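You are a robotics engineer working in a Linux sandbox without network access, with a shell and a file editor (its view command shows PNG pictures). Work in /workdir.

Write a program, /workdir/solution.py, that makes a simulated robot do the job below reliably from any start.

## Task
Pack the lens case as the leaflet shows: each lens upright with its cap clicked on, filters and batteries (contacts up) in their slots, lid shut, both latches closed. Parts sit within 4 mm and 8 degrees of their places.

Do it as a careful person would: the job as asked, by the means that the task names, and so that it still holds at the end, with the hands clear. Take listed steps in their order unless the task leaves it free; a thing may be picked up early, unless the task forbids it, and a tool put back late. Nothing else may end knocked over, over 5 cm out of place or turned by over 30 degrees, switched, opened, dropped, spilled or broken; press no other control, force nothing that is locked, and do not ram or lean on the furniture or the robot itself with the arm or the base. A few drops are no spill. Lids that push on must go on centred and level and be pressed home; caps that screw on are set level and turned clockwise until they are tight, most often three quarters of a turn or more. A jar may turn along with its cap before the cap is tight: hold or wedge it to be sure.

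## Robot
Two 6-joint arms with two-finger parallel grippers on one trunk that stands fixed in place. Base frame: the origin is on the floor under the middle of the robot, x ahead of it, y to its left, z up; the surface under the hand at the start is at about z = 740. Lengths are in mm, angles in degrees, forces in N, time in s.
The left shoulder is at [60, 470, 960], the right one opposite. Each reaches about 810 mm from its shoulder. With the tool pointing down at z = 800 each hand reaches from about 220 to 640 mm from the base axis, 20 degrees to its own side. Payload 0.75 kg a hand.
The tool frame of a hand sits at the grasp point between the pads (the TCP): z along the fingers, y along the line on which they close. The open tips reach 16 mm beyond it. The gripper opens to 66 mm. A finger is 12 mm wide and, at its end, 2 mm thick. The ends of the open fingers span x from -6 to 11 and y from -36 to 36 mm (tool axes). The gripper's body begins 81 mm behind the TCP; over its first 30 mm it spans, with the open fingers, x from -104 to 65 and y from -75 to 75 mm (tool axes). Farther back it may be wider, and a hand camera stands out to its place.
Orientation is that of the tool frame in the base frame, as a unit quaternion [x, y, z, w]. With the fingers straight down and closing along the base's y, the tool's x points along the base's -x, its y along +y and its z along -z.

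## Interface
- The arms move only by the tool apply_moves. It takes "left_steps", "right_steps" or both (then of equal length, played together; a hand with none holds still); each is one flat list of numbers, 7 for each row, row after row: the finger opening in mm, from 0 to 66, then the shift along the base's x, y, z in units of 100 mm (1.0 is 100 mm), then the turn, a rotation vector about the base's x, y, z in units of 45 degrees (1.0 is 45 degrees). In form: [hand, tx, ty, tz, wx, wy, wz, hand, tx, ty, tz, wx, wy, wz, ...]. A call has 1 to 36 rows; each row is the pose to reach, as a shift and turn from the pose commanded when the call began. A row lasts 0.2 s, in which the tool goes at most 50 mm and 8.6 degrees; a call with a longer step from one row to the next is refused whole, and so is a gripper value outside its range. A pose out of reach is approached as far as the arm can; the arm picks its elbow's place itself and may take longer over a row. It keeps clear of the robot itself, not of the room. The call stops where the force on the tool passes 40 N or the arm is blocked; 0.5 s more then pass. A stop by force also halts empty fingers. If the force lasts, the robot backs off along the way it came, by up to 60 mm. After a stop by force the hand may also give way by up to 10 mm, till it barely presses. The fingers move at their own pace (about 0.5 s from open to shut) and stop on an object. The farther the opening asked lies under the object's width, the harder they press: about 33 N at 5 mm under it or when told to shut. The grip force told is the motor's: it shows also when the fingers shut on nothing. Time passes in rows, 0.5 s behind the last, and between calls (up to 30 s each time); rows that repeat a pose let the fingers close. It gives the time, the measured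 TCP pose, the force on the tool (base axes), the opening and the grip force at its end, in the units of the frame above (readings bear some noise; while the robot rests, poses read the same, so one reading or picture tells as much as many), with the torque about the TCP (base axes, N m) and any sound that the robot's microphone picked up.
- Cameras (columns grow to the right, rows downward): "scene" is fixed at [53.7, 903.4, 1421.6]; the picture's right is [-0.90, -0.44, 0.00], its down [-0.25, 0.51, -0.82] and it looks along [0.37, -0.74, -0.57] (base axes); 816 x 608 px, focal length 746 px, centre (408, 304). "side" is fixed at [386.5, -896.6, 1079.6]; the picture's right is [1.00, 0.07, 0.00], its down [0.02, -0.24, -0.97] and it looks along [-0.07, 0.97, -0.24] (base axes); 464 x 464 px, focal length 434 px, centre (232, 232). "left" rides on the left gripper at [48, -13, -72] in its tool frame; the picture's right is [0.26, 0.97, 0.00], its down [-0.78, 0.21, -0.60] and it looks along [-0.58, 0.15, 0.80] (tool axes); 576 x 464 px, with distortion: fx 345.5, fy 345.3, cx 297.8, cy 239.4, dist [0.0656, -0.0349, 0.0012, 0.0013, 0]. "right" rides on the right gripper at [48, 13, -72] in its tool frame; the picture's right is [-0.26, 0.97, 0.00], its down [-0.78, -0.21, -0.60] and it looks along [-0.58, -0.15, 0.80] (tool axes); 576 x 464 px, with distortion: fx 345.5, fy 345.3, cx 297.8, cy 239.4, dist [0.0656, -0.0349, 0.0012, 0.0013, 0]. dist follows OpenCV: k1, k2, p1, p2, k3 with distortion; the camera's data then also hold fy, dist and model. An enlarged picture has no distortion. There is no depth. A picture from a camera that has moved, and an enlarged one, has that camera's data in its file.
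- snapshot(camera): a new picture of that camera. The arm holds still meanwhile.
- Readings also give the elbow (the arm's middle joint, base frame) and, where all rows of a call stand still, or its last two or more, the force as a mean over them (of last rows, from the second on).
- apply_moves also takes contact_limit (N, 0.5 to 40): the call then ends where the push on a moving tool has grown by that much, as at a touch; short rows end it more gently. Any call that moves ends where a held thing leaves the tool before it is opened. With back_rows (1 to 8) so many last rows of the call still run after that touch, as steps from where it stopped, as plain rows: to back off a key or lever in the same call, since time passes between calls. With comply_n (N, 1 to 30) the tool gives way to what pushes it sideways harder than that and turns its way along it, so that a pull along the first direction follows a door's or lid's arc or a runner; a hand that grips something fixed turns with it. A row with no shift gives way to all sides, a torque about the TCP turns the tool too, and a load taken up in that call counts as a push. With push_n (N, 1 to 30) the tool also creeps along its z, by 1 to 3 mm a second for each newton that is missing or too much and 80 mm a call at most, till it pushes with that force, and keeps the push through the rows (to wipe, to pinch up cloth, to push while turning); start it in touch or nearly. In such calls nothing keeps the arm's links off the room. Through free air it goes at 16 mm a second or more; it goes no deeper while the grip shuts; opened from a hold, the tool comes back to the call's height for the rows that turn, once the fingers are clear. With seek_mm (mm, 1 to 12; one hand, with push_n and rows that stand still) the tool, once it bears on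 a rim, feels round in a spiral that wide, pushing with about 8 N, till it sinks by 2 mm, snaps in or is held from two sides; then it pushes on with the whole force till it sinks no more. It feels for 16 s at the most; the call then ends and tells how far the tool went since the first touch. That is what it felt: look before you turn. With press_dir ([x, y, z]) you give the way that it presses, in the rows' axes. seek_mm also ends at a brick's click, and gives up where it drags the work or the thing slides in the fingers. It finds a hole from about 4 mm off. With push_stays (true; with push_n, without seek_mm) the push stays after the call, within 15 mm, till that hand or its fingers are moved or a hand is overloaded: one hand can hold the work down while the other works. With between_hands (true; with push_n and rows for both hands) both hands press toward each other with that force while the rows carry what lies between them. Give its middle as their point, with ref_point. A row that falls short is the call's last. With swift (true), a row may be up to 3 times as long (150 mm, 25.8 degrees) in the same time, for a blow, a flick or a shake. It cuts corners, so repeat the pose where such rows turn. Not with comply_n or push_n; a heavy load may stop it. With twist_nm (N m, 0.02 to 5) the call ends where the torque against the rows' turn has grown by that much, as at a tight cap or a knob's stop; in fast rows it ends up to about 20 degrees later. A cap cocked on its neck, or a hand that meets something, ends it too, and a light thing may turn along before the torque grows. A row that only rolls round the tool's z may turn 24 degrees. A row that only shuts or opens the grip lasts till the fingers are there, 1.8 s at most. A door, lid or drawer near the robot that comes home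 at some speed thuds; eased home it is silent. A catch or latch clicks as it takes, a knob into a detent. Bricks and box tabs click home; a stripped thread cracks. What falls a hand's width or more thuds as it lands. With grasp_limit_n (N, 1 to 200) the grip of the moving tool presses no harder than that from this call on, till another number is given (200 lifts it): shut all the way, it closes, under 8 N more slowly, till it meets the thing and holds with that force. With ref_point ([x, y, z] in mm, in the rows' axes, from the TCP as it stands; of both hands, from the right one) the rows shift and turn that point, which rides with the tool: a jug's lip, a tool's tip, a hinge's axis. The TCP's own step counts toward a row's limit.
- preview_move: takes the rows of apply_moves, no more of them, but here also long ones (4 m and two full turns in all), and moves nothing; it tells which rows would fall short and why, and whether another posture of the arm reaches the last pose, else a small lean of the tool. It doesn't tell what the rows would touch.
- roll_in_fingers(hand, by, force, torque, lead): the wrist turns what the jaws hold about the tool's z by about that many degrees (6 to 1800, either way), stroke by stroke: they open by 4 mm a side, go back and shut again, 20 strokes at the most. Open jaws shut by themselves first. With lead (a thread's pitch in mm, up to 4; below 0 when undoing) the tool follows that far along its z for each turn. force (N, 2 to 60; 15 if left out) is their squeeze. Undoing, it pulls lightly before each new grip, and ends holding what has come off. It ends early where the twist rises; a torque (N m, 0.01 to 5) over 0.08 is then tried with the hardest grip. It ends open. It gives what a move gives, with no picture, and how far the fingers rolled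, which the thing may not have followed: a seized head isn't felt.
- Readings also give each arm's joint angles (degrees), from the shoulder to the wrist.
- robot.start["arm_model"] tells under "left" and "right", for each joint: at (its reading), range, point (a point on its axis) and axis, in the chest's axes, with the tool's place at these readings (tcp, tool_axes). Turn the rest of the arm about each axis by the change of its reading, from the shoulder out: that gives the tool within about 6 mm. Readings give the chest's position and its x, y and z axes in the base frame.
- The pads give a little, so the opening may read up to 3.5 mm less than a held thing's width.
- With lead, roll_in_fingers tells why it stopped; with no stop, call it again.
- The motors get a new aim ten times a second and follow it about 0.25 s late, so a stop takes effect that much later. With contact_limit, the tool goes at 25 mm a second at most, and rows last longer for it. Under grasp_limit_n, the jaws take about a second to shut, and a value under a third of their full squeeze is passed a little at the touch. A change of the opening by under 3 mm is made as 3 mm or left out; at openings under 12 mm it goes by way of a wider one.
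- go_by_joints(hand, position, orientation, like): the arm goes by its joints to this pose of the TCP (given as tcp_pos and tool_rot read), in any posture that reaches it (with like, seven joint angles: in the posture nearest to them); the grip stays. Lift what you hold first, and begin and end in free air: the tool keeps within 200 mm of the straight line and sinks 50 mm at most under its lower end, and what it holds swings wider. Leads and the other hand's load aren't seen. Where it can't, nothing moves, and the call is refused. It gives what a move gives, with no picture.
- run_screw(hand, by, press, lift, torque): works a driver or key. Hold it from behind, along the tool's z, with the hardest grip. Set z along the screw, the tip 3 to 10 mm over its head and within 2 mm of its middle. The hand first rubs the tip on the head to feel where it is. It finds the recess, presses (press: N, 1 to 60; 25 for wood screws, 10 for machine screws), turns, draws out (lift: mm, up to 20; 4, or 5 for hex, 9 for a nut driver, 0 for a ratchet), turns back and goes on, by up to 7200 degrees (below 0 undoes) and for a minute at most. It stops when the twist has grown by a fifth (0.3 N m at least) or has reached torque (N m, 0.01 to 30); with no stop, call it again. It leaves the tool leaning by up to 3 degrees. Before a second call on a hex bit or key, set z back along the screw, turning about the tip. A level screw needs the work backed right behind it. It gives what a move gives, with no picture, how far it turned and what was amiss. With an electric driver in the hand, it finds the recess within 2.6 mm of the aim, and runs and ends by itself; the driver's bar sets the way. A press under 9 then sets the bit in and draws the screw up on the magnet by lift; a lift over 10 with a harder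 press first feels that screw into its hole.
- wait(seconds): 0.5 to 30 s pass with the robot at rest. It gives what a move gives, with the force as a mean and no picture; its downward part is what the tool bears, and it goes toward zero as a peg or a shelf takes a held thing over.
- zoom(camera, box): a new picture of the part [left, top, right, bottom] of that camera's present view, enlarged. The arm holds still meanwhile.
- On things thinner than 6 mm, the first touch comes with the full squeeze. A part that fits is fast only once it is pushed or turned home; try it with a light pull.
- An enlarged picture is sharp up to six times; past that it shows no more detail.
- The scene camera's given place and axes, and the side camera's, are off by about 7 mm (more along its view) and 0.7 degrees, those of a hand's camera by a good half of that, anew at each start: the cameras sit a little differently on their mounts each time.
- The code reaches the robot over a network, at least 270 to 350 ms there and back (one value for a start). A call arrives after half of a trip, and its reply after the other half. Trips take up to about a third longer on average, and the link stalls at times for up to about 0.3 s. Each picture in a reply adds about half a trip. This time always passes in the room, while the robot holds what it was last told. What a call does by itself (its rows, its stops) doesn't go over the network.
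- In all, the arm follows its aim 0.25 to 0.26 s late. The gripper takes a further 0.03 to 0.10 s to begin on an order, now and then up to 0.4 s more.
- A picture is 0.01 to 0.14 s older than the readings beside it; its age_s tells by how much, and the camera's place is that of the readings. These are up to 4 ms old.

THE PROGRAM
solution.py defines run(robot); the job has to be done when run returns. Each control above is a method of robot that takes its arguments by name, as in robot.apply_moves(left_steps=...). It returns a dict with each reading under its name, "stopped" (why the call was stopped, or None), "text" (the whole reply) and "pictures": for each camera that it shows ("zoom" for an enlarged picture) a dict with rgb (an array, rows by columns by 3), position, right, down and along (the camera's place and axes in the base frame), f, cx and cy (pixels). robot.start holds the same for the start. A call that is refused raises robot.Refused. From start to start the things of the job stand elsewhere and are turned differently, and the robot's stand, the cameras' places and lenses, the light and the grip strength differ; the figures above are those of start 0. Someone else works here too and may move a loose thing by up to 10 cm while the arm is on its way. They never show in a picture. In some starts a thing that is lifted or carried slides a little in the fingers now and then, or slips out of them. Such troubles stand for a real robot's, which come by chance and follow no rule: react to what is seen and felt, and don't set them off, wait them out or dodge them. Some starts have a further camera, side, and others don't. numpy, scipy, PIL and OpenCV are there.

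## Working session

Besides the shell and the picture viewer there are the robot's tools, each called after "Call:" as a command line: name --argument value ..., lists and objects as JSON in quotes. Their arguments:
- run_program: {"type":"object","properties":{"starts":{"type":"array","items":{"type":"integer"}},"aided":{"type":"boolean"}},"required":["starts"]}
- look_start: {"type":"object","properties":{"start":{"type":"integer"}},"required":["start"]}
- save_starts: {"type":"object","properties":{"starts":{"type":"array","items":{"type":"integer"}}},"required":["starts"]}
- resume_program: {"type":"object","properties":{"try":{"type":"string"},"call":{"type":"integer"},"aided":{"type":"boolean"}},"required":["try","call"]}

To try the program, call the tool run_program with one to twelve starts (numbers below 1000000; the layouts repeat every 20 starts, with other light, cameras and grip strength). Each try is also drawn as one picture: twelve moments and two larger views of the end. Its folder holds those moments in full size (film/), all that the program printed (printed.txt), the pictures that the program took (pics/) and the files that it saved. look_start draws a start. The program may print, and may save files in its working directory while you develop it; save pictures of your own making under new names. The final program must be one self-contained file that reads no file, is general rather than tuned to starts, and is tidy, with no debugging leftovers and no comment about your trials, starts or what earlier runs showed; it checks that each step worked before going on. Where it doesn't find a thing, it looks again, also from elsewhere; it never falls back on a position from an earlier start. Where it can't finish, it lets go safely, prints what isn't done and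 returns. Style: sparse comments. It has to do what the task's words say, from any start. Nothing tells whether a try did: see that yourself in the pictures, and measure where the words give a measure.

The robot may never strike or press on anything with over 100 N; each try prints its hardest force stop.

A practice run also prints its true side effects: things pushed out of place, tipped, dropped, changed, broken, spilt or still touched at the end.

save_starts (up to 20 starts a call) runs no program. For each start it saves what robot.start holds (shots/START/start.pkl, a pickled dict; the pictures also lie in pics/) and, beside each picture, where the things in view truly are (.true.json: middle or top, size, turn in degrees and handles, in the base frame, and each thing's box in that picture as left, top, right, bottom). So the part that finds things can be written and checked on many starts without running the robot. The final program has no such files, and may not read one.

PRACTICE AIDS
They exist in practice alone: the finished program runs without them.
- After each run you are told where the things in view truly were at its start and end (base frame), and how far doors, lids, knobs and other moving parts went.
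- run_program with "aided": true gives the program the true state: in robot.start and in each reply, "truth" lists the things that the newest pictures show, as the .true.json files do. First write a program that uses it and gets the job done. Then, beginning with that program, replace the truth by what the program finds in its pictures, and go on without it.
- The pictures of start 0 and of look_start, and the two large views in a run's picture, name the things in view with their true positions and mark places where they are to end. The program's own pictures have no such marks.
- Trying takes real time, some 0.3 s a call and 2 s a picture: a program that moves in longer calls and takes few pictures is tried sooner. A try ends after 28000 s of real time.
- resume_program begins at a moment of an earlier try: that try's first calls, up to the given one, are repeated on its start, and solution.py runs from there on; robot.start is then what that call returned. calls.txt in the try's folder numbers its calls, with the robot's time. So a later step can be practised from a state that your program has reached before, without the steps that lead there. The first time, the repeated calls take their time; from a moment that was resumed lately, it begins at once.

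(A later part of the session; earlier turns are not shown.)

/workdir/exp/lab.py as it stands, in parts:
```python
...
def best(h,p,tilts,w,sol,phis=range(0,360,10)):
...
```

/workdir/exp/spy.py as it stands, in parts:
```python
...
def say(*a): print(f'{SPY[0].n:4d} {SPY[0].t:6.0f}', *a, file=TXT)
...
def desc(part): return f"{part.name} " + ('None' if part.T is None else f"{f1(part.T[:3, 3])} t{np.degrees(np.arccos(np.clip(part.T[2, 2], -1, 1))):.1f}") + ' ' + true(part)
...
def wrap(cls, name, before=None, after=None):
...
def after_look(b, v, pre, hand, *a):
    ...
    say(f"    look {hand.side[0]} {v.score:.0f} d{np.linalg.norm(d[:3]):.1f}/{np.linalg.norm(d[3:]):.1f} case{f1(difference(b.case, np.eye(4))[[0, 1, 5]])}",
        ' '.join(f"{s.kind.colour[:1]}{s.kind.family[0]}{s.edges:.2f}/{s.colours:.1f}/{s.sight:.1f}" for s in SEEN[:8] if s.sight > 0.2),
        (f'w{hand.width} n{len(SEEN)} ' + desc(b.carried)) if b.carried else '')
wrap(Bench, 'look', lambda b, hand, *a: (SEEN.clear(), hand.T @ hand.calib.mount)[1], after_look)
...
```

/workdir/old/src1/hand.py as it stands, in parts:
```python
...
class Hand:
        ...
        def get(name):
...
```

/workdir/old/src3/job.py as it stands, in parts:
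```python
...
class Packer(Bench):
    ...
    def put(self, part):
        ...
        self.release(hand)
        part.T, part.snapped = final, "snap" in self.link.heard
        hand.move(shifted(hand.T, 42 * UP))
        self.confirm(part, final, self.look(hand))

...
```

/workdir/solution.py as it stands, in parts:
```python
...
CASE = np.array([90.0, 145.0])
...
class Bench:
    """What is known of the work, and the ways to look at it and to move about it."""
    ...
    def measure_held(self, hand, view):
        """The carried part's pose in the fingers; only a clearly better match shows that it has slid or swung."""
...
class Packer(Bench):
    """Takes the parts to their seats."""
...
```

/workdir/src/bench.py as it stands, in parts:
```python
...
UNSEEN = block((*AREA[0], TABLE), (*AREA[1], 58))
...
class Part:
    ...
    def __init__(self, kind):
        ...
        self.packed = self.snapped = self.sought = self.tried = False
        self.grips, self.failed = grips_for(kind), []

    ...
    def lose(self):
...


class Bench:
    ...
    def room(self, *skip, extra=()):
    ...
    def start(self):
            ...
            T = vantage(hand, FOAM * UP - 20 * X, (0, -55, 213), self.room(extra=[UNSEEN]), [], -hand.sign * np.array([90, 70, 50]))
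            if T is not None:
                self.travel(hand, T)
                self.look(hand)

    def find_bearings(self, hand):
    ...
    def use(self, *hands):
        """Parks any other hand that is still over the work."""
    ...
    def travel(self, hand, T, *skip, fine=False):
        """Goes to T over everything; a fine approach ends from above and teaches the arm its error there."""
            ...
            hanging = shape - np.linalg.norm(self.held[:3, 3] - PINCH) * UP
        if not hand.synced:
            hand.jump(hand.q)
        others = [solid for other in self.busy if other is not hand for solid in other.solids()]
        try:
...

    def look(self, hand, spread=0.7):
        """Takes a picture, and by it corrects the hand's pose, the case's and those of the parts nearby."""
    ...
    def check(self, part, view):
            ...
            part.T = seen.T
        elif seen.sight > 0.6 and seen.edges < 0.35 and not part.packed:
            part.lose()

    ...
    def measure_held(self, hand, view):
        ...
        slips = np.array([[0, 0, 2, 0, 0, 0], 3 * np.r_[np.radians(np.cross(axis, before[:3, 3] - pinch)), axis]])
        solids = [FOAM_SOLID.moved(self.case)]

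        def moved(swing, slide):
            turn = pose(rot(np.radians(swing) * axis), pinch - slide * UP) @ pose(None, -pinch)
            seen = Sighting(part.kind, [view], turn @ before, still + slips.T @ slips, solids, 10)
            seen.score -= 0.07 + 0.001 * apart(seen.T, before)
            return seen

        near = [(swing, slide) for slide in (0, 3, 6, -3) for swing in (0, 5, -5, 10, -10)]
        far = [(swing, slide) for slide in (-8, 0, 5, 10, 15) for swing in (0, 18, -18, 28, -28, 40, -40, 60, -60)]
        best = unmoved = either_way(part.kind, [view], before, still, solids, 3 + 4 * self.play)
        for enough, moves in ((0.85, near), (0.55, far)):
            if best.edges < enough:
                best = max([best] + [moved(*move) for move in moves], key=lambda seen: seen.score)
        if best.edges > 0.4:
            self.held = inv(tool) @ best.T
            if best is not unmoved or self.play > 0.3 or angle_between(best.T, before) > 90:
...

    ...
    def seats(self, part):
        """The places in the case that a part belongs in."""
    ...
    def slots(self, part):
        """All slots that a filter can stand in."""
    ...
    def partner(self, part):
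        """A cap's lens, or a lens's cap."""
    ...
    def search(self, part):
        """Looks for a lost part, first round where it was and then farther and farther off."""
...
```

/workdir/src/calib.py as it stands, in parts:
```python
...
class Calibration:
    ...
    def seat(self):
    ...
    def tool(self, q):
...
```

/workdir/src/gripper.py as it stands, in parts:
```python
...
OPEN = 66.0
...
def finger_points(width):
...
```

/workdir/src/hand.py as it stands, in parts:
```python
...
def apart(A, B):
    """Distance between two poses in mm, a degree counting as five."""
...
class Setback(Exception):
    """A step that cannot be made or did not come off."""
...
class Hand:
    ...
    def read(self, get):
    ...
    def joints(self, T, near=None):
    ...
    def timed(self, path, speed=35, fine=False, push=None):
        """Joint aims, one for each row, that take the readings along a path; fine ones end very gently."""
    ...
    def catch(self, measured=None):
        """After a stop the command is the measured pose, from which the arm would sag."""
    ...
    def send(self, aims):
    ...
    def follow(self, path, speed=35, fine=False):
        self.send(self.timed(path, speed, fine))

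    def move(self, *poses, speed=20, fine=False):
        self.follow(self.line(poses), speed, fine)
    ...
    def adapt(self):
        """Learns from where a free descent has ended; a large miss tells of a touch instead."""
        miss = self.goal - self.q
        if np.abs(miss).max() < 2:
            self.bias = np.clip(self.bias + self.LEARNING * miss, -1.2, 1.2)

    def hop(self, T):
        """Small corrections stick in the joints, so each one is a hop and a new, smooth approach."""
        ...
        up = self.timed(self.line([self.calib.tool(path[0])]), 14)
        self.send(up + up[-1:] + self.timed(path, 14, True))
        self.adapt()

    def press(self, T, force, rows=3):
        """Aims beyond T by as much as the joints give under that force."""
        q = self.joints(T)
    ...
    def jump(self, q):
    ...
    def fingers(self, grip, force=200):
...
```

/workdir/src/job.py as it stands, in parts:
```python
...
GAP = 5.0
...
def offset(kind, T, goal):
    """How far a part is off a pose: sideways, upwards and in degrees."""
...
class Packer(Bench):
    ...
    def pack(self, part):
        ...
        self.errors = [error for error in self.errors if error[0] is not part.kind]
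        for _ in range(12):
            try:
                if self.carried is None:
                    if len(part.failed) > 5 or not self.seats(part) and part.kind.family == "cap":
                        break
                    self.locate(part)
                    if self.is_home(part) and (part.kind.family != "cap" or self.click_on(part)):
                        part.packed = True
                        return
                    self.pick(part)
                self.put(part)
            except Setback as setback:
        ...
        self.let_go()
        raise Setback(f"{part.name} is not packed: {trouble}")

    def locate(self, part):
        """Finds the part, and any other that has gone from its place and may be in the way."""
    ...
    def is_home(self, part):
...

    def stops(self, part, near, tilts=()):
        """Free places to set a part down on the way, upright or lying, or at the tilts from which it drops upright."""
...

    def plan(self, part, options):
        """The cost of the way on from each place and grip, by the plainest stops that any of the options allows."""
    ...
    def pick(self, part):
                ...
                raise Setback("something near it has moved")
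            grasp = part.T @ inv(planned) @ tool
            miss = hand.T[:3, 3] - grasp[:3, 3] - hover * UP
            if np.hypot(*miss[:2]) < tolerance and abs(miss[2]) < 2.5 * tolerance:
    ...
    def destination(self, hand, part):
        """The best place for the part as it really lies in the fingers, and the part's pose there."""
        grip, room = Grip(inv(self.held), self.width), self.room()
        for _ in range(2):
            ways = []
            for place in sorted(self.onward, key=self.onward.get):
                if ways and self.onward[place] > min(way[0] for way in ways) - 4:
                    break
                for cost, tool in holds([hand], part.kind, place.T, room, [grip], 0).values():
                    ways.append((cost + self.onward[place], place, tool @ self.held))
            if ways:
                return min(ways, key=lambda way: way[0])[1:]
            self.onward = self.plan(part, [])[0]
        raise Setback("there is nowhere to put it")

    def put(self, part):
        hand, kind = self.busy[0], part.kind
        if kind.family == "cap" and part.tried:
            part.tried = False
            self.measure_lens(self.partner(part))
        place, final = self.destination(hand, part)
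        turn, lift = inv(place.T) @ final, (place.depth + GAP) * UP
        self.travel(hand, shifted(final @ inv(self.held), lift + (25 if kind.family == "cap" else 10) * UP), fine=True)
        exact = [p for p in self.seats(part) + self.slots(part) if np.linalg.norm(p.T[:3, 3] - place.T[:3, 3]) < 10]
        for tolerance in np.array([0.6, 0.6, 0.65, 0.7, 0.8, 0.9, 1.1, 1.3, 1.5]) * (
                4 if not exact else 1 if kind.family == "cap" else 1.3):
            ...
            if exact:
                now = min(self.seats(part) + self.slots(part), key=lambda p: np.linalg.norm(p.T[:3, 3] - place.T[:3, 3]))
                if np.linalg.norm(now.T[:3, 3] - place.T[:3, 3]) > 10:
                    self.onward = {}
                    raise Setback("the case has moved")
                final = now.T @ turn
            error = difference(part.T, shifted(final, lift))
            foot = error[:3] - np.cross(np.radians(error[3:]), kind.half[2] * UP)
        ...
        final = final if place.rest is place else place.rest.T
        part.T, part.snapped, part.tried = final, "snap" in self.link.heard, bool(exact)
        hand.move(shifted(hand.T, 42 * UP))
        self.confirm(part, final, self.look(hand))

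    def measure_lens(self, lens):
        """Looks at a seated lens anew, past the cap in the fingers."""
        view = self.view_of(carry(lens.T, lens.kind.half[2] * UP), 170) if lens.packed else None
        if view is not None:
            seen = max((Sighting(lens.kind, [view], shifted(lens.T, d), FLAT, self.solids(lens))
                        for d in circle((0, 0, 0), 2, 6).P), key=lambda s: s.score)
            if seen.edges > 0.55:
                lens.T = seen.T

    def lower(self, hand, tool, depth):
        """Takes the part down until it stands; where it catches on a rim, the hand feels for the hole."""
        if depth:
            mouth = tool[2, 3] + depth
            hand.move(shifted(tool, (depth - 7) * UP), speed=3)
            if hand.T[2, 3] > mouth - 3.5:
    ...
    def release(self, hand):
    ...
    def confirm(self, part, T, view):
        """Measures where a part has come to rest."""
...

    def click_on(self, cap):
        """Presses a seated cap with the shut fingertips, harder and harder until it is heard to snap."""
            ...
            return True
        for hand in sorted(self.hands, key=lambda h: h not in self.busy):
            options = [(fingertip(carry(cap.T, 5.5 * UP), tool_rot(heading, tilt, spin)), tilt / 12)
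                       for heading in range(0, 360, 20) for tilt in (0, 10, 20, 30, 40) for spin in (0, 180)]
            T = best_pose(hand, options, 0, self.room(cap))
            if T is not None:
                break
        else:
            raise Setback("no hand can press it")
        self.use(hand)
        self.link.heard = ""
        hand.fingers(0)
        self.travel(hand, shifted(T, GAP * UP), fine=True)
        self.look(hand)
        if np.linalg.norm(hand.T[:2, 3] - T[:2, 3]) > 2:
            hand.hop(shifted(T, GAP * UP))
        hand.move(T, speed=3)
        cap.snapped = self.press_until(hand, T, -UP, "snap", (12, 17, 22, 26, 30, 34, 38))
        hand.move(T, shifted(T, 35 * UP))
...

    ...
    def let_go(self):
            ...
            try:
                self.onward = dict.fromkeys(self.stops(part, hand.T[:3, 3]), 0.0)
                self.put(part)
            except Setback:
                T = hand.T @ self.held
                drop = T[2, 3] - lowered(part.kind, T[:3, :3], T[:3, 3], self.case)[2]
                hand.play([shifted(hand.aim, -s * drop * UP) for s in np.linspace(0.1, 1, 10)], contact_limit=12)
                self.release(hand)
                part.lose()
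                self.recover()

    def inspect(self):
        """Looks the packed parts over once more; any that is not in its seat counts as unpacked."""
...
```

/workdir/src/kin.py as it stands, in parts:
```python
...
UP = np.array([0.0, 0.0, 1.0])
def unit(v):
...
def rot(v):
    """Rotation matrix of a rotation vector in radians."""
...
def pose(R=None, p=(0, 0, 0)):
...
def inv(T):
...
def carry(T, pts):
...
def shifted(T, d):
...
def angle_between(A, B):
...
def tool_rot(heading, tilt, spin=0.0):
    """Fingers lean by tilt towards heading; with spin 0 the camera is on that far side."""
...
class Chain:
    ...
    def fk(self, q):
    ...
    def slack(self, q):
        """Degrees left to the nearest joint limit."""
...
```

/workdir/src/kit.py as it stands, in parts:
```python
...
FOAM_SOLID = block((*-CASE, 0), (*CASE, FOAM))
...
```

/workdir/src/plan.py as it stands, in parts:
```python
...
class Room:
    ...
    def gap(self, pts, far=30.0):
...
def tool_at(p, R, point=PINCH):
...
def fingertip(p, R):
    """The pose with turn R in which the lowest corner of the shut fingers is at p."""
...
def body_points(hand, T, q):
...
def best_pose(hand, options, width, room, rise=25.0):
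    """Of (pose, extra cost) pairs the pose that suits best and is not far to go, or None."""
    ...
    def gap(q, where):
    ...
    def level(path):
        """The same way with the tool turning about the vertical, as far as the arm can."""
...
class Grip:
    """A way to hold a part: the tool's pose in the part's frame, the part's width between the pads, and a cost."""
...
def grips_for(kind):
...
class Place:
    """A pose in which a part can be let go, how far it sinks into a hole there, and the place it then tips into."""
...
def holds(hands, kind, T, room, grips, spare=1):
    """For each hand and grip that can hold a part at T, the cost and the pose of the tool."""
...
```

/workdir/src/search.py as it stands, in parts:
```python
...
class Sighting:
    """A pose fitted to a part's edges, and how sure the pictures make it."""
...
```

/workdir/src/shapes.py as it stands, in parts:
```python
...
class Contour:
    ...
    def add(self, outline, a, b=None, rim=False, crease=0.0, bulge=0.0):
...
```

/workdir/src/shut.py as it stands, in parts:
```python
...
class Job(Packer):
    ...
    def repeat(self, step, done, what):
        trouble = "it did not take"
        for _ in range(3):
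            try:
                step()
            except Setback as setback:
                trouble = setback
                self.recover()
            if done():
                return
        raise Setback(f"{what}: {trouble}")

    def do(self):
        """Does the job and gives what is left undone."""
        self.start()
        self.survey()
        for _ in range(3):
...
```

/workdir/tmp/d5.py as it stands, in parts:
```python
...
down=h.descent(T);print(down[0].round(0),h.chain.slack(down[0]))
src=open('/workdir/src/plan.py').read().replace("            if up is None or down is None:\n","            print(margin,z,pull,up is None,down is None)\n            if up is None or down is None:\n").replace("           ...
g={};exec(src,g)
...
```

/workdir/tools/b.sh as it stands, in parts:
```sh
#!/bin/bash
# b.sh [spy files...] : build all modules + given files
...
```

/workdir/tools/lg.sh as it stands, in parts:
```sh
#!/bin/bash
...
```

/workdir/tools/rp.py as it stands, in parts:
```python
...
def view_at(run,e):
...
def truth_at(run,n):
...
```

```bash
cd /workdir; cat > tmp/e2.py <<'E'
exec(open('/workdir/tools/rp.py').read())
R=Replay('028_start25');b=R.state(649);b.rng=np.random.default_rng(0)
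h=R.hand(649);print(h.side,h.q,h.chain.slack(h.q),show(h.T))
for n in sorted(R.L):
    if n>560:
        e=R.L[n];print(n,e['side'],e['q'].round(0),round(h.chain.slack(e['q']),1))
E
python3 tmp/e2.py | tail -32 | head -20; grep -n "no clear way" runs/028_start25/log.txt | head -3; sed -n '/class Chain/,$p' src/kin.py
```

```text
563 left [ 63.  40.  42.   6.  95. 144.] 30.2
565 left [ 52.   5.  96.   5.  76. 151.] 24.3
567 left [ 24.  -1. 104.  12.  66. 140.] 34.7
569 left [ 17.  25.  70.  13.  62. 153.] 21.7
571 left [ 43.  36.  53.  12.  80. 142.] 32.6
575 right [ 61.  25.  78.   3. 100.   2.] 26.4
578 right [ 20.  38.  57.  20.  65. 136.] 32.2
580 right [ 36.  11.  96.   4.  66. 156.] 19.0
583 left [ 12.  27.  63.  -1.  99. -27.] 27.2
586 right [ 27.  34.  60.  -1.  89. -32.] 36.2
589 left [ 33.   7.  98.  -1. 106.  -6.] 20.4
592 right [ 17.  26.  72.  -0.  84. -21.] 42.3
594 right [ 19.  30.  70.   2. 103.  -0.] 23.2
596 right [ 39.   9. 103.   2.  91.   0.] 34.7
599 left [ -1.  27.  64.  -1.  99. -21.] 26.9
601 left [ -2.  22.  76.   2. 112.  -2.] 13.5
603 left [ -8.   2. 104.  -2. 104.  -8.] 21.8
605 left [-18.  15.  83.  -3. 102. -18.] 24.4
608 left [-18.  15.  83.  -3. 102. -18.] 24.4
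610 left [ 48.  44.  35.  -2. 111. -33.] 15.1
676: 613   1872  SETBACK ('no clear way', ['view_of', 'use', 'travel', 'route'])
680: 616   1876  SETBACK ('no clear way', ['view_of', 'use', 'travel', 'route'])
684: 619   1882  SETBACK ('no clear way', ['view_of', 'use', 'travel', 'route'])
class Chain:
    """Kinematics of one arm; angles are six joint readings in degrees."""
    ORDER = [0, 1, 3, 4, 5, 6]

    def __init__(self, model, chest):
        P = np.array(model["point"])[self.ORDER]
        A = unit(np.array(model["axis"])[self.ORDER])
        at = np.array(model["at"])[self.ORDER]
        self.range = np.array(model["range"])[self.ORDER]
        self.shoulder = P[1] + chest
        tcp, tool_z = np.array(model["tcp"]), np.array(model["tool_axes"])[2]
        upper, fore = P[2] - P[1], P[4] - P[2]
        self.upper, self.fore = np.linalg.norm(upper), np.linalg.norm(fore)
        self.hand = np.linalg.norm(tcp - P[4])
        self.crank = np.degrees(np.arccos(upper[2] / self.upper)) * np.sign(np.cross(UP, upper) @ A[1]) - at[1]
        self.sign = np.array([np.sign(A[0, 2]), 1, 1, np.sign(A[3] @ fore), 1, np.sign(A[5] @ tool_z)])

    def frames(self, q):
        a = np.asarray(q) * self.sign
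        R0 = rz(a[0])
        elbow = self.shoulder + R0 @ ry(a[1] + self.crank)[:, 2] * self.upper
        R2 = R0 @ ry(a[1] + a[2])
        wrist = elbow + R2[:, 2] * self.fore
        R3 = R2 @ rz(a[3])
        R5 = R3 @ ry(a[4]) @ rz(a[5])
        axes = np.array([UP, R0[:, 1], R0[:, 1], R2[:, 2], R3[:, 1], R5[:, 2]]) * self.sign[:, None]
        points = np.array([self.shoulder, self.shoulder, elbow, wrist, wrist, wrist])
        return pose(R5, wrist + R5[:, 2] * self.hand), axes, points

    def fk(self, q):
        return self.frames(q)[0]

    def ik(self, T, near=None):
        """Elbow-up solution with the wrist bent downwards, or None where out of reach."""
        w = T[:3, 3] - T[:3, 2] * self.hand - self.shoulder
        d = np.linalg.norm(w)
        if not 60 < d < self.upper + self.fore - 0.5:
            return None
        yaw = np.degrees(np.arctan2(w[1], w[0]))
        line = np.degrees(np.arccos(w[2] / d))
        up = line - np.degrees(np.arccos((self.upper ** 2 + d * d - self.fore ** 2) / (2 * self.upper * d)))
        fo = line + np.degrees(np.arccos((self.fore ** 2 + d * d - self.upper ** 2) / (2 * self.fore * d)))
        M = (rz(yaw) @ ry(fo)).T @ T[:3, :3]
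        a = np.array([yaw, up - self.crank, fo - up + self.crank, np.degrees(np.arctan2(M[1, 2], M[0, 2])),
                      np.degrees(np.arccos(np.clip(M[2, 2], -1, 1))), np.degrees(np.arctan2(M[2, 1], -M[2, 0]))])
        q = a * self.sign
        if near is not None:
            q[[3, 5]] += 360 * np.round((near[[3, 5]] - q[[3, 5]]) / 360)
        return q

    def slack(self, q):
        """Degrees left to the nearest joint limit."""
        return float(np.min(np.minimum(q - self.range[:, 0], self.range[:, 1] - q)))
```

```bash
cd /workdir; bash tools/lg.sh 028_start25 604 617 170; python3 tmp/e2.py | sed -n '1p;22,26p'; cat > tmp/e3.py <<'E'
exec(open('/workdir/tools/rp.py').read())
R=Replay('028_start25');b=R.state(613)
h=R.hand(613);print(h.side,h.q,h.chain.slack(h.q),show(h.T),h.chain.range.T)
T=pose(tool_rot(0, 10, 180), (-80, 420 * h.sign, 260))
goal=h.joints(T,h.calib.joints(T));print(goal)
body=finger_points(66)[::2]
above=b.room(extra=[UNSEEN])
for s in np.linspace(0,1,11):
    q=h.q+s*(goal-h.q);T=h.calib.tool(q);print(q.round(0),T[:3,3].round(0),above.gap(carry(T,body)),above.gap(body_points(h,T,q)),h.chain.slack(q))
E
python3 tmp/e3.py
```

```text
604  travel l [-4.0, 575.8, 209.4] h180 t15 s0 miss [3.7, -1.1, 39.0] cpu 0.0
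605  look l 28 d0.0/0.0 case[-0.3, -0.5, -0.0]
605  identify blue cap None true [21.0, 19.0, 76.0] t48
605  SETBACK ('it was not found', ['pack', 'locate', 'search'])
607  fingers 66 -> 66.1 at [0.0, 575.0, 248.6]
608  look l 28 d0.0/0.0 case[-0.3, -0.5, -0.0]
608  search blue cap None true [21.0, 19.0, 76.0] t48 [ 26.44594931 39.73777078 146.33487383]
609  travel l [-3.2, 73.8, 206.4] h100 t5 s0 miss [7.2, -5.4, 38.7] cpu 0.0
610  look l 324 d0.3/0.1 case[-0.2, -0.5, -0.0]
610  identify blue cap None true [21.0, 19.0, 76.0] t48
611  !! left hand out of reach, approached as far as the arm can: row 2 (row 2: joint 5 at its end (1 is at the shoulder); short by 23.0 mm and 2.0 degrees) | stops so fa
613  SETBACK ('no clear way', ['view_of', 'use', 'travel', 'route'])
615  fingers 66 -> 66.1 at [7.4, 68.7, 267.5]
616  look l 310 d1.6/0.1 case[-0.4, -0.2, -0.0]
616  search blue cap None true [21.0, 19.0, 76.0] t48 [ 26.44594931 39.73777078 146.33487383]
616  SETBACK ('no clear way', ['view_of', 'use', 'travel', 'route'])
left [ 47.87  52.98  12.9   -4.19 124.22 -35.09] 1.7779315332889496 [  8.6  67.  266. ] t170.3
610 left [ 48.  44.  35.  -2. 111. -33.] 15.1
616 left [ 48.  53.  13.  -4. 124. -35.] 2.0
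619 left [ 48.  53.  13.  -4. 124. -35.] 1.9
622 left [ 48.  53.  13.  -4. 124. -35.] 1.9
625 left [ 48.  53.  13.  -4. 124. -35.] 1.8Traceback (most recent call last):
  File "/workdir/tmp/e3.py", line 2, in <module>
    R=Replay('028_start25');b=R.state(613)
                              ~~~~~~~^^^^^
  File "<string>", line 55, in state
KeyError: 613
```

```bash
cd /workdir; mkdir -p old/src5; cp src/*.py old/src5/; cat src/search.py | sed -n 1,110p; python3 - <<'E'
import re,glob,collections
import numpy as np
# edges of seated lenses in ordinary looks
rows=[]
for f in sorted(glob.glob('/workdir/runs/02[78]_*/log.txt')):
    done=set()
    for l in open(f):
        m=re.search(r'DONE (\w)\w+ lens',l)
        if m: done.add(m[1])
        if ' look ' in l:
            for c,e,col,s in re.findall(r' (\w)l(\d\.\d\d)/(-?\d\.\d)/(\d\.\d)',l):
                if c in done: rows.append((float(e),float(s),f.split('/')[3],l.split()[0],c))
rows.sort()
print(len(rows));print([r for r in rows if r[0]<0.5 and r[1]>=0.5])
E
```

```text
import numpy as np
from itertools import product
from parts import *

AREA = np.array([[-185.0, -410.0], [270.0, 640.0]])
FLAT = np.diag([3, 3, 0.3, 0.3, 0.3, 6.0]) ** 2
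PLACED = np.diag([2, 2, 3, 3, 3, 3.0]) ** 2
STUCK = np.diag([3, 3, 3, 8, 8, 5.0]) ** 2
LOOSE = np.diag([3, 3, 1.5, 6, 6, 6.0]) ** 2


def ground(pts, case):
    """Height of the surface under each point."""
    z = np.full(pts.shape[:-1], TABLE)
    for solid in (MAT_SOLID, RACK_SOLID):
        z[np.all(np.abs(pts - solid.T[:3, 3])[..., :2] < solid.half[:2], -1)] = solid.T[2, 3] + solid.half[2]
    local = carry(inv(case), pts)[..., :2]
    over = np.all(np.abs(local) < CASE, -1)
    x, y = local[over].T
    hollow = [np.hypot(x - LENS_ROW, y - at) < r for at, r in LENS_HOLES.values()] \
        + [(abs(x - SLOT_ROW) < 26) & (abs(y - at) < 4.5) for at in FILTER_SLOTS.values()] \
        + [(abs(x - SLOT_ROW) < 20) & (abs(y - at) < 11.5) for at in BATTERY_SLOTS]
    z[over] = np.where(np.any(hollow, 0), FLOOR, FOAM)
    return z


def lowered(kind, R, p, case):
    """The places p, moved up or down till parts with turns R touch the ground."""
    pts = kind.hull @ np.swapaxes(R, -1, -2) + p[..., None, :]
    return p + np.max(ground(pts, case) - pts[..., 2], -1)[..., None] * UP


def rests(kind):
    """The turns in which a part can lie on level ground."""
    ways = {"lens": [(0, 0, 1), (180, 0, 1), (90, 0, 20)], "cap": [(0, 0, 1), (180, 0, 1)],
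            "filter": [(0, 0, 10), (90, 0, 5)], "battery": [(0, 0, 10), (180, 0, 10), (90, 0, 20), (90, 90, 20)]}
    return [np.array([rz(18 * k) @ ry(tilt) @ rz(roll) for k in range(n)]) for tilt, roll, n in ways[kind.family]]


def levelled(kind, T):
    """The nearest turn with a face, or a round part's side, straight down."""
    R = T[:3, :3]
    axes = [R[:, 2], unit(UP - R[2, 2] * R[:, 2])] if kind.round else R.T
    up = max((s * a for a in axes for s in (-1, 1)), key=lambda a: a[2])
    return rot(unit(np.cross(up, UP)) * np.arccos(min(1, up[2]))) @ R


def support(kind, views, R, p, solids):
    """How well the colours in all views bear out each pose."""
    total, weight = np.zeros(len(p)), np.full(len(p), 0.15)
    for view in views:
        for seen in np.array_split(np.flatnonzero(view.sees(p + 10 * UP, solids)), len(p) // 2000 + 1):
            found, share = kind.evidence(view, R[seen], p[seen])
            total[seen] += found
            weight[seen] += share
    return total / weight


def grid_over(area, case, step=5.0):
    grid = np.stack(np.meshgrid(*[np.arange(a, b, step) for a, b in area.T], [0.0]), -1).reshape(-1, 3)
    in_case = np.all(np.abs(carry(inv(case), grid)[:, :2]) < CASE, 1)
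    return grid + np.where(in_case, FOAM, ground(grid, case))[:, None] * UP


def guesses(kind, views, grid, solids, count):
    """The likeliest poses on a grid of points of the ground."""
    found = []
    for turns in rests(kind):
        p = grid + np.abs(turns[0][2]) @ kind.half * UP
        votes = sum(view.sees(p, solids) * sample(view.maps[np.unique(kind.probe_colours)].max(0), view.project(p) / 2 + 0.75)
                    for view in views)
        p = p[votes > 0.1]
        for solid in solids:
            p = p[solid.distance(p) > min(kind.half) - 3]
        if len(p):
            scores = np.array([support(kind, views, np.broadcast_to(R, (len(p), 3, 3)), p, solids) for R in turns])
            score, turn = scores.max(0) - 0.1 * (turns[0][2, 2] < -0.5), scores.argmax(0)
            for rank in range(count):
                k = np.argmax(score)
                found.append((score[k], rank, pose(turns[turn[k]], p[k])))
                score[np.linalg.norm(p - p[k], axis=1) < 22] = -1
    found.sort(key=lambda f: -f[0])
    return [T for k, (score, rank, T) in enumerate(found) if score > 0.1 and (k < count or rank < 3)]


def polish(kind, views, T, case, solids):
    """A pose near T, level or not, that suits the colours better."""
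    rng = np.random.default_rng(0)
    for spread in (1.0, 0.8, 0.6, 0.4, 0.25):
        R = Rotation.from_rotvec(rng.normal(size=(120, 3)) * 0.25 * spread).as_matrix() @ T[:3, :3]
        p = lowered(kind, R, T[:3, 3] + rng.normal(size=(120, 3)) * 4 * spread, case)
        best = np.argsort(-support(kind, views, R, p, solids))[:10]
        T = pose(Rotation.from_matrix(R[best]).mean().as_matrix(), p[best].mean(0))
    return T


class Sighting:
    """A pose fitted to a part's edges, and how sure the pictures make it."""
    SURE = 0.72

    def __init__(self, kind, views, T, cov, solids, reach=8.0):
        self.T, self.edges, self.sight = refit(kind, views, T, cov, solids, reach)
        self.kind, self.solid = kind, kind.solid.moved(self.T)
        self.colours = support(kind, views, self.T[None, :3, :3], self.T[None, :3, 3], solids)[0]
        self.score = (self.edges + 0.5 * self.colours) * min(1, 0.5 + self.sight)

    def clashes(self, solid):
        return solid.distance(carry(self.T, self.kind.hull)).min() < -5 or solid.distance(self.T[:3, 3]) < 0


541
[(0.1, 0.8, '028_start25', '270', 'b'), (0.11, 0.5, '027_start7', '530', 'b'), (0.13, 0.8, '028_start25', '268', 'b'), (0.13, 0.8, '028_start25', '272', 'b'), (0.14, 0.8, '028_start25', '274', 'b'), (0.15, 0.6, '028_start25', '477', 'b'), (0.15, 0.7, '028_start25', '194', 'b'), (0.15, 0.8, '027_start4', '309', 'r'), (0.16, 0.8, '027_start23', '358', 'y'), (0.16, 0.8, '027_start28', '261', 'r'), (0.17, 0.8, '027_start28', '233', 'y'), (0.17, 0.8, '027_start31', '272', 'r'), (0.17, 0.8, '028_start25', '266', 'b'), (0.18, 0.7, '027_start7', '1142', 'g'), (0.18, 0.8, '027_start37', '288', 'r'), (0.19, 0.7, '027_start7', '1093', 'g'), (0.19, 0.7, '027_start7', '1686', 'g'), (0.19, 0.8, '027_start14', '294', 'r'), (0.19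, 0.8, '027_start29', '279', 'r'), (0.19, 0.8, '028_start25', '279', 'b'), (0.19, 0.8, '028_start25', '282', 'b'), (0.19, 1.0, '027_start28', '201', 'b'), (0.2, 0.5, '028_start25', '506', 'b'), (0.2, 0.7, '027_start4', '219', 'g'), (0.2, 0.7, '027_start7', '1095', 'g'), (0.2, 0.8, '027_start0', '241', 'r'), (0.2, 0.8, '027_start23', '384', 'r'), (0.2, 0.8, '027_start36', '312', 'y'), (0.2, 1.0, '027_start14', '199', 'b'), (0.2, 1.0, '027_start23', '328', 'b'), (0.21, 0.6, '027_start26', '220', 'b'), (0.21, 0.7, '027_start7', '1291', 'g'), (0.21, 0.7, '027_start7', '1441', 'g'), (0.21, 0.7, '027_start7', '1784', 'g'), (0.21, 0.7, '027_start7', '1833', 'g'), (0.21, 0.8, '027_start0', '216', 'y'), (0.21, 0.8, '027_start37', '260', 'y'), (0.21, 0.8, '027_start4', '282', 'y'), (0.21, 0.8, '027_start7', '1146', 'g'), (0.22, 0.7, '027_start7', '1293', 'g'), (0.22, 0.7, '027_start7', '1490', 'g'), (0.22, 0.7, '027_start7', '1535', 'g'), (0.22, 0.7, '027_start7', '1539', 'g'), (0.22, 0.7, '027_start7', '1588', 'g'), (0.22, 0.7, '027_start7', '1635', 'g'), (0.22, 0.7, '027_start7', '1735', 'g'), (0.22, 0.7, '027_start7', '1782', 'g'), (0.22, 0.7, '027_start7', '1929', 'g'), (0.22, 0.7, '027_start7', '851', 'g'), (0.22, 0.7, '027_start7', '899', 'g'), (0.22, 0.7, '027_start7', '997', 'g'), (0.22, 0.8, '027_start36', '339', 'r'), (0.22, 0.8, '027_start37', '201', 'g'), (0.22, 0.8, '027_start7', '1048', 'g'), (0.22, 0.8, '027_start7', '1240', 'g'), (0.22, 0.8, '027_start7', '1342', 'g'), (0.22, 0.8, '027_start7', '1682', 'g'), (0.22, 0.8, '027_start7', '1829', 'g'), (0.22, 0.8, '027_start7', '995', 'g'), (0.22, 1.0, '027_start28', '171', 'g'), (0.23, 0.6, '027_start21', '178', 'g'), (0.23, 0.6, '028_start25', '501', 'b'), (0.23, 0.7, '027_start7', '1437', 'g'), (0.23, 0.7, '027_start7',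 '1586', 'g'), (0.23, 0.7, '027_start7', '1633', 'g'), (0.23, 0.7, '027_start7', '1637', 'g'), (0.23, 0.7, '027_start7', '1882', 'g'), (0.23, 0.7, '027_start7', '1976', 'g'), (0.23, 0.7, '027_start7', '849', 'g'), (0.23, 0.7, '027_start7', '901', 'g'), (0.23, 0.8, '027_start26', '276', 'r'), (0.23, 0.8, '027_start7', '1244', 'g'), (0.23, 0.8, '027_start7', '1878', 'g'), (0.23, 0.8, '027_start7', '1880', 'g'), (0.23, 0.8, '027_start7', '587', 'r'), (0.23, 0.8, '027_start7', '999', 'g'), (0.23, 1.0, '027_start29', '207', 'b'), (0.23, 1.0, '027_start7', '1388', 'g'), (0.23, 1.0, '027_start7', '1392', 'g'), (0.24, 0.7, '027_start7', '1242', 'g'), (0.24, 0.7, '027_start7', '1340', 'g'), (0.24, 0.7, '027_start7', '1488', 'g'), (0.24, 0.7, '027_start7', '1537', 'g'), (0.24, 0.7, '027_start7', '1684', 'g'), (0.24, 0.7, '027_start7', '1733', 'g'), (0.24, 0.7, '027_start7', '1931', 'g'), (0.24, 0.8, '027_start21', '268', 'r'), (0.24, 0.8, '027_start7', '1044', 'g'), (0.24, 0.8, '027_start7', '1191', 'g'), (0.24, 0.8, '027_start7', '1584', 'g'), (0.24, 0.8, '027_start7', '1731', 'g'), (0.24, 0.8, '027_start7', '844', 'g'), (0.24, 0.8, '027_start7', '847', 'g'), (0.24, 1.0, '027_start14', '219', 'b'), (0.24, 1.0, '027_start26', '249', 'y'), (0.24, 1.0, '027_start31', '206', 'b'), (0.25, 0.7, '027_start7', '1144', 'g'), (0.25, 0.7, '027_start7', '1195', 'g'), (0.25, 0.7, '027_start7', '1384', 'g'), (0.25, 0.7, '027_start7', '1486', 'g'), (0.25, 0.7, '027_start7', '1780', 'g'), (0.25, 0.7, '027_start7', '897', 'g'), (0.25, 0.7, '027_start7', '946', 'g'), (0.25, 0.7, '027_start7', '948', 'g'), (0.25, 0.7, '027_start7', '950', 'g'), (0.25, 0.8, '027_start7', '1289', 'g'), (0.25, 1.0, '027_start29', '240', 'y'), (0.25, 1.0, '027_start31', '243', 'y'), (0.25, 1.0, '027_start7', '1390', 'g'),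 (0.25, 1.0, '027_start7', '561', 'y'), (0.26, 0.7, '027_start7', '1193', 'g'), (0.26, 0.7, '027_start7', '1439', 'g'), (0.26, 0.8, '027_start7', '1927', 'g'), (0.26, 1.0, '027_start21', '239', 'y'), (0.27, 0.7, '027_start0', '181', 'b'), (0.27, 0.7, '027_start7', '1046', 'g'), (0.27, 0.8, '027_start7', '1338', 'g'), (0.27, 0.9, '027_start4', '248', 'b'), (0.27, 1.0, '027_start37', '230', 'b'), (0.28, 0.7, '027_start31', '176', 'g'), (0.28, 0.8, '027_start0', '442', 'r'), (0.29, 0.7, '027_start36', '248', 'g'), (0.29, 1.0, '027_start21', '209', 'b'), (0.3, 0.8, '027_start0', '440', 'r'), (0.31, 0.8, '027_start14', '268', 'y'), (0.35, 0.5, '028_start25', '503', 'b'), (0.35, 0.8, '027_start21', '273', 'r'), (0.36, 0.8, '027_start7', '241', 'g'), (0.36, 0.8, '027_start7', '375', 'g'), (0.36, 0.8, '027_start7', '506', 'g'), (0.37, 0.8, '027_start7', '307', 'g'), (0.37, 0.8, '027_start7', '409', 'g'), (0.38, 0.8, '027_start7', '343', 'g'), (0.38, 1.0, '027_start36', '277', 'b'), (0.39, 0.8, '027_start7', '472', 'g'), (0.41, 0.8, '027_start21', '271', 'r'), (0.41, 0.8, '027_start7', '210', 'g'), (0.41, 0.8, '027_start7', '273', 'g'), (0.42, 0.8, '027_start7', '441', 'g'), (0.47, 0.8, '027_start7', '828', 'g'), (0.47, 1.0, '027_start14', '171', 'g'), (0.49, 0.8, '027_start26', '183', 'g')]
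```

```bash
cd /workdir; python3 - <<'E'
import re
def sub(f,a,b):
    s=open(f).read(); assert s.count(a)==1,(f,a,s.count(a)); open(f,'w').write(s.replace(a,b))
H,B,J,S,P='src/hand.py','src/bench.py','src/job.py','src/shut.py','src/plan.py'
sub(H,'''        self.send(self.timed(path, speed, fine))
''','''        self.send(self.timed(path, speed, fine))
        self.synced &= apart(self.chain.fk(self.q), self.chain.fk(self.goal)) < 25
''')
sub(H,'''        if np.abs(miss).max() < 2:
            self.bias''','''        if np.abs(miss).max() < 2 and self.T[2, 3] < self.calib.tool(self.goal)[2, 3] + 10:
            self.bias''')
sub(H,'''        self.send(up + up[-1:] + self.timed(path, 14, True))
        self.adapt()
''','''        self.send(up + up[-1:] + self.timed(path, 14, True))
        self.adapt()
        if self.T[2, 3] > T[2, 3] + 14:
            raise Setback("something is in the way")
''')
sub(B,'''        if not hand.synced:
            hand.jump(hand.q)
''','''        if not hand.synced or hand.chain.slack(hand.q) < 3.5:
            hand.jump(np.clip(hand.q, *(hand.chain.range + (6, -6)).T))
''')
sub(B,'''seen.edges < 0.35 and not part.packed:''','''seen.edges < 0.35:''')
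sub(B,'''        def moved(swing, slide):
            turn = pose(rot(np.radians(swing) * axis), pinch - slide * UP) @ pose(None, -pinch)
            seen = Sighting(part.kind, [view], turn @ before, still + slips.T @ slips, solids, 10)
''','''        def moved(swing, slide, aside=0):
            turn = pose(rot(np.radians(swing) * axis), pinch - slide * UP + aside * level[:3]) @ pose(None, -pinch)
            cov = still + slips.T @ slips + 2 * bool(aside) * np.outer(level, level)
            seen = Sighting(part.kind, [view], turn @ before, cov, solids, 10)
''')
sub(B,'''        solids = [FOAM_SOLID.moved(self.case)]

''','''        level, solids = np.r_[unit(np.cross(axis, UP)), 0, 0, 0], [FOAM_SOLID.moved(self.case)]

''')
sub(B,'''        far = [(swing, slide) for slide in (-8''','''        aside = [(0, slide, way) for slide in (-3, 1, 5, 9, 13) for way in (-6, -2, 2, 6)]
        far = [(swing, slide) for slide in (-8''')
sub(B,'''((0.85, near), (0.55, far))''','''((0.85, near), (0.6, aside), (0.55, far))''')
sub(B,'''        if best.edges > 0.4:
            self.held''','''        part.match = best.edges
        if best.edges > 0.4:
            self.held''')
sub(B,'''            if T is not None:
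                self.use(hand)
                try:
                    self.travel(hand, T)''','''            if T is not None:
                try:
                    self.use(hand)
                    self.travel(hand, T)''')
sub(B,'''        self.grips, self.failed = grips_for(kind), []''','''        self.grips, self.failed, self.rounds = grips_for(kind), [], 0''')

sub(J,'''        for _ in range(12):
            try:
                if self.carried is None:
                    if len(part.failed) > 5 or not self.seats(part) and part.kind.family == "cap":
                        break
                    self.locate(part)
                    if self.is_home(part) and (part.kind.family != "cap" or self.click_on(part)):
                        part.packed = True
                        return
                    self.pick(part)
''','''        is_cap, squarings = part.kind.family == "cap", 0
        for _ in range(12):
            if len(part.failed) > 5 or is_cap and not self.seats(part):
                break
            try:
                if self.carried is None:
                    self.locate(part)
                    if self.is_home(part) and (not is_cap or self.click_on(part)):
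                        part.packed = True
                        return
                    if is_cap and squarings < 2 and self.is_askew(part):
                        squarings += 1
                        self.square(part)
                        continue
                    squarings = 0
                    self.pick(part)
''')
sub(J,'''    def stops(self, part, near, tilts=()):''','''    def is_askew(self, cap):
        """Whether a cap lies on its lens so that the open fingers get round both."""
        limits = (min(12, OPEN - 2 * cap.kind.half[0] - 1), 5, 20)
        return any(np.all(np.abs(offset(cap.kind, cap.T, seat.T)) < limits) for seat in self.seats(cap))

    def stops(self, part, near, tilts=()):''')
sub(J,'''            grasp = part.T @ inv(planned) @ tool
''','''            grasp = shifted(part.T @ inv(planned) @ tool, 1.5 * (part.kind.family == "cap" and self.is_askew(part)) * UP)
''')
sub(J,'''        grip, room = Grip(inv(self.held), self.width), self.room()
        for _ in range(2):
            ways = []
            for place in sorted(self.onward, key=self.onward.get):
                if ways and self.onward[place] > min(way[0] for way in ways) - 4:
                    break
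                for cost, tool in holds([hand], part.kind, place.T, room, [grip], 0).values():
                    ways.append((cost + self.onward[place], place, tool @ self.held))
            if ways:
                return min(ways, key=lambda way: way[0])[1:]
            self.onward = self.plan(part, [])[0]
        raise Setback("there is nowhere to put it")
''','''        grip, room = Grip(inv(self.held), self.width), self.room()
        for places in (lambda: self.onward, lambda: self.plan(part, [])[0], lambda: self.drops(part)):
            self.onward, ways = places(), []
            for place in sorted(self.onward, key=self.onward.get):
                if ways and self.onward[place] > min(way[0] for way in ways) - 4:
                    break
                for cost, tool in holds([hand], part.kind, place.T, room, [grip], 0).values():
                    ways.append((cost + self.onward[place], place, tool @ self.held))
            if ways:
                return min(ways, key=lambda way: way[0])[1:]
        part.failed += [None] * 3
        raise Setback("there is nowhere to put it")

    def drops(self, part):
        """Places to be rid of a part, at need from a little above the mat, with their costs."""
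        places = self.stops(part, part.T[:3, 3], (20, 40) * (part.kind.family == "cap"))
        return {Place(shifted(place.T, height * UP), place.depth, place.rest): height + angle_between(place.T, place.rest.T) / 10
                for place in places for height in (0, 6, 12)[:1 if place.depth else 3]}
''')
sub(J,'''        if kind.family == "cap" and part.tried:
            part.tried = False
            self.measure_lens(self.partner(part))
        place, final = self.destination(hand, part)
''','''        if kind.family == "cap" and part.tried:
            part.tried = False
            self.measure_lens(self.partner(part))
        place, final = self.destination(hand, part)
''')
sub(J,'''        for tolerance in np.array([0.6, 0.6, 0.65''','''        part.tried = bool(exact)
        for tolerance in np.array([0.6, 0.6, 0.65''')
sub(J,'''                now = min(self.seats(part) + self.slots(part), key=lambda p: np.linalg.norm(p.T[:3, 3] - place.T[:3, 3]))
                if np.linalg.norm(now.T[:3, 3] - place.T[:3, 3]) > 10:
                    self.onward = {}
                    raise Setback("the case has moved")
                final = now.T @ turn
''','''                exact = self.hollows(part, place)
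                if not exact:
                    self.onward = {}
                    raise Setback("its seat has moved")
                final = exact[0].T @ turn
''')
sub(J,'''        exact = [p for p in self.seats(part) + self.slots(part) if np.linalg.norm(p.T[:3, 3] - place.T[:3, 3]) < 10]
''','''        exact = self.hollows(part, place)
''')
sub(J,'''        part.T, part.snapped, part.tried = final, "snap" in self.link.heard, bool(exact)
''','''        part.T, part.snapped = final, "snap" in self.link.heard
''')
sub(J,'''    def measure_lens(self, lens):''','''    def hollows(self, part, place):
        """The seats and slots that are at a place, as they are known now."""
        return [p for p in self.seats(part) + self.slots(part) if np.linalg.norm(p.T[:3, 3] - place.T[:3, 3]) < 10]

    def measure_lens(self, lens):''')
sub(J,'''        if view is not None:
            seen = max((Sighting(lens.kind''','''        if view is not None and lens.packed:
            seen = max((Sighting(lens.kind''')
sub(J,'''                lens.T = seen.T

''','''                lens.T = seen.T
            elif seen.sight > 0.5 and seen.edges < 0.35:
                lens.lose()
        if not lens.packed:
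            raise Setback("its lens is not in its seat")

''')
sub(J,'''        for hand in sorted(self.hands, key=lambda h: h not in self.busy):
            options = [(fingertip(carry(cap.T, 5.5 * UP), tool_rot(heading, tilt, spin)), tilt / 12)
                       for heading in range(0, 360, 20) for tilt in (0, 10, 20, 30, 40) for spin in (0, 180)]
            T = best_pose(hand, options, 0, self.room(cap))
            if T is not None:
                break
        else:
            raise Setback("no hand can press it")
        self.use(hand)
        self.link.heard = ""
        hand.fingers(0)
        self.travel(hand, shifted(T, GAP * UP), fine=True)
        self.look(hand)
        if np.linalg.norm(hand.T[:2, 3] - T[:2, 3]) > 2:
            hand.hop(shifted(T, GAP * UP))
        hand.move(T, speed=3)
''','''        options = [(fingertip(carry(cap.T, 5.5 * UP), tool_rot(heading, tilt, spin)), tilt / 12)
                   for heading in range(0, 360, 20) for tilt in (0, 10, 20, 30, 40) for spin in (0, 180)]
        hand, T = self.poise(options, 0, self.room(cap), GAP, 2.0)
        self.link.heard = ""
        hand.move(T, speed=3)
''')
sub(J,'''    def click_on(self, cap):''','''    def poise(self, options, opening, room, height, tolerance):
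        """Brings a hand to rest above the best of the poses; gives both."""
        for hand in sorted(self.hands, key=lambda h: h not in self.busy):
            T = best_pose(hand, options, opening, room, height + 22)
            if T is not None:
                break
        else:
            raise Setback("no hand can get at it")
        self.use(hand)
        hand.fingers(opening)
        self.travel(hand, shifted(T, height * UP), fine=True)
        for _ in range(4):
            self.look(hand)
            if np.linalg.norm(hand.T[:2, 3] - T[:2, 3]) < tolerance:
                break
            hand.hop(shifted(T, height * UP))
        return hand, T

    def square(self, cap):
        """Centres a cap on its lens, which is just as wide, by shutting the fingers lightly on both."""
        lens = self.partner(cap)
        top = carry(lens.T, lens.kind.half[2] * UP)
        off = (cap.T[:3, 3] - top) * (1, 1, 0)
        opening = min(OPEN, 2 * cap.kind.half[0] + np.linalg.norm(off) + 10)
        tools = [tool_at(top + off / 2, tool_rot(heading, tilt, spin))
                 for heading in range(0, 360, 10) for tilt in (10, 20, 30) for spin in (0, 180)]
        options = [(T, 20 * np.linalg.norm(np.cross(T[:3, 1], unit(off)))) for T in tools]
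        hand, T = self.poise(options, opening, self.room(cap, lens), 22, 1.2)
        hand.move(T, speed=6, fine=True)
        if hand.T[2, 3] > T[2, 3] + 4:
            raise Setback("the fingers did not get round it")
        hand.fingers(0, 14)
        self.width = 2 * cap.kind.half[0]
        self.release(hand)
        hand.move(shifted(hand.T, 50 * UP))
        across = np.outer(T[:3, 1], T[:3, 1])
        cap.T = pose(None, top + off - across @ off + 4 * UP)
        self.confirm(cap, cap.T, self.look(hand))
        if cap.T is not None:
            lens.T = shifted(lens.T, np.clip(across @ (cap.T[:3, 3] - top), -2, 2))

    def click_on(self, cap):''')
sub(J,'''                self.onward = dict.fromkeys(self.stops(part, hand.T[:3, 3]), 0.0)
                self.put(part)
''','''                self.onward, part.tried = self.drops(part), False
                self.put(part)
''')
sub(J,'''contact_limit=12)
                self.release(hand)
''','''contact_limit=12)
                hand.catch()
                self.release(hand)
''')
sub(S,'''        for _ in range(3):
            troubles = []
            for part in self.parts:
                try:
                    if not part.packed:
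                        self.pack(part)
                except Setback as setback:
                    troubles.append(str(setback))
            self.inspect()
            if all(part.packed for part in self.parts):
                break
        else:
            return troubles or [f"{part.name} is not packed" for part in self.parts if not part.packed]
''','''        troubles = {}
        while todo := [part for part in self.parts if not part.packed and part.rounds < 4]:
            part = min(todo, key=lambda part: part.rounds * (part in troubles))
            part.rounds += 1
            try:
                self.pack(part)
                troubles.pop(part, None)
            except Setback as setback:
                troubles[part] = setback
            if all(part.packed for part in self.parts):
                self.inspect()
        if not all(part.packed for part in self.parts):
            return [f"{part.name} is not packed: {troubles.get(part, 'it has left its seat')}"
                    for part in self.parts if not part.packed]
''')
sub(J,'''        raise Setback(f"{part.name} is not packed: {trouble}")''','''        raise Setback(trouble)''')
E
sed -i "s/(f'w{hand.width} n{len(SEEN)} ' + desc(b.carried))/(f'w{hand.width} n{len(SEEN)} m{b.carried.match:.2f} ' + desc(b.carried))/; s/for s in SEEN\[:8\] if s.sight > 0.2/for s in (SEEN[:1] + SEEN[-3:] if len(SEEN) > 12 else SEEN[:8]) if s.sight > 0.2/" exp/spy.py
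cat >> exp/spy.py <<'E'
wrap(Packer, 'square', lambda b, p: say(' SQUARE', desc(p), desc(b.partner(p))), lambda b, r, pre, p: say(' squared', desc(p), desc(b.partner(p))))
E
cat tmp/b1.py; sed -n '/^def either_way/,/^def /p' src/search.py
```

```text
exec(open('/workdir/tools/rp.py').read())
run=sys.argv[1];L=looks(run);ims=[]
for n in map(int,sys.argv[3:]):
    e=L[n];v=view_at(run,e);b=bench_at(e);k=int(sys.argv[2]);nx=[m for m in L if m>n]
    T=e['parts'][k] if e['parts'][k] is not None else L[nx[0]]['parts'][k]
    ims.append(overlay(v,[(KINDS[k],T)] if T is not None else [],z=1,text=str(n),gamma=0.8))
sheet(ims,3,576)
def either_way(kind, views, T, cov, solids, reach=8.0, unsure=False):
    """A sighting near T; a battery may prove to have its contacts at the other end."""
    seen = Sighting(kind, views, T, cov, solids, reach)
    if kind.family == "battery":
        votes = contact_votes(views, seen.T, solids)
        if votes < 0 or unsure and votes == 0:
            other = Sighting(kind, views, seen.T @ pose(rx(180)), cov, solids, reach)
            if other.edges > 0.6 and contact_votes(views, other.T, solids) > 0 or unsure and other.score > seen.score + 0.03:
                return other
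    return seen


def precarious(kind, T, case, solids):
```

```bash
cd /workdir; cat > tmp/e4.py <<'E'
exec(open('/workdir/tools/rp.py').read())
for run,a,n in (('028_start25',171,174),('026_start7',378,381)):
    R=Replay(run);a=max(k for k in R.L if k<n);b=R.state(n);e0=R.L[a];e=R.L[n];k=e['carried']
    b.held=b.anchor=inv(e0['T']@inv(e0['mount']))@e0['parts'][k];b.play=0.3
    v=view_at(run,e)
    class H: T=e['T']@inv(e['mount'])
    t=time.time();b.measure_held(H,v);p=b.carried
    print(show(p.T),p.match,time.time()-t,[(x['p'],x['tilt']) for x in truth_at(run,n) if x['kind'] is p.kind])
E
python3 tmp/e4.py
cat > exp/skew.py <<'E'
SKEWED = {}
plain_seats = Bench.seats
def seats(self, part):
    places = plain_seats(self, part)
    if part.kind.family == 'cap' and self.carried is part and SKEWED.setdefault(part, 0) == 0:
        r = np.random.default_rng(int(part.kind.half[0] * 10 + 1000 * self.hands[0].given[0, 3] + abs(1000 * self.hands[0].calib.mount[0, 3])))
        a = r.uniform(0, 6.28); d = r.uniform(2, 4.5 if part.kind.colour == 'red' else 7)
        places = [Place(shifted(p.T, (d * np.cos(a), d * np.sin(a), 1.5))) for p in places]
    return places
Bench.seats = seats
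plain_release = Packer.release
def release(self, hand):
    if self.carried is not None and np.all(np.abs(self.carried.T[:2, 3]) < CASE): SKEWED[self.carried] = 1
    plain_release(self, hand)
Packer.release = release
plain_pack = Packer.pack
def pack(self, part):
    if part.kind.family == 'filter': raise RuntimeError('stop')
    plain_pack(self, part)
Packer.pack = pack
E
bash tools/b.sh exp/spy.py exp/skew.py; python3 -c "import ast;ast.parse(open('solution.py').read())"; python3 -m pyflakes solution.py 2>/dev/null | head
```

```text
[31.4 43.  90.8] t0.7 0.9259485200994613 0.18853259086608887 [(array([31., 43., 91.]), 1)]
[-52.5  29.9  68. ] t1.3 0.836087446297849 0.21260809898376465 [(array([-53.,  29.,  69.]), 1)]
```

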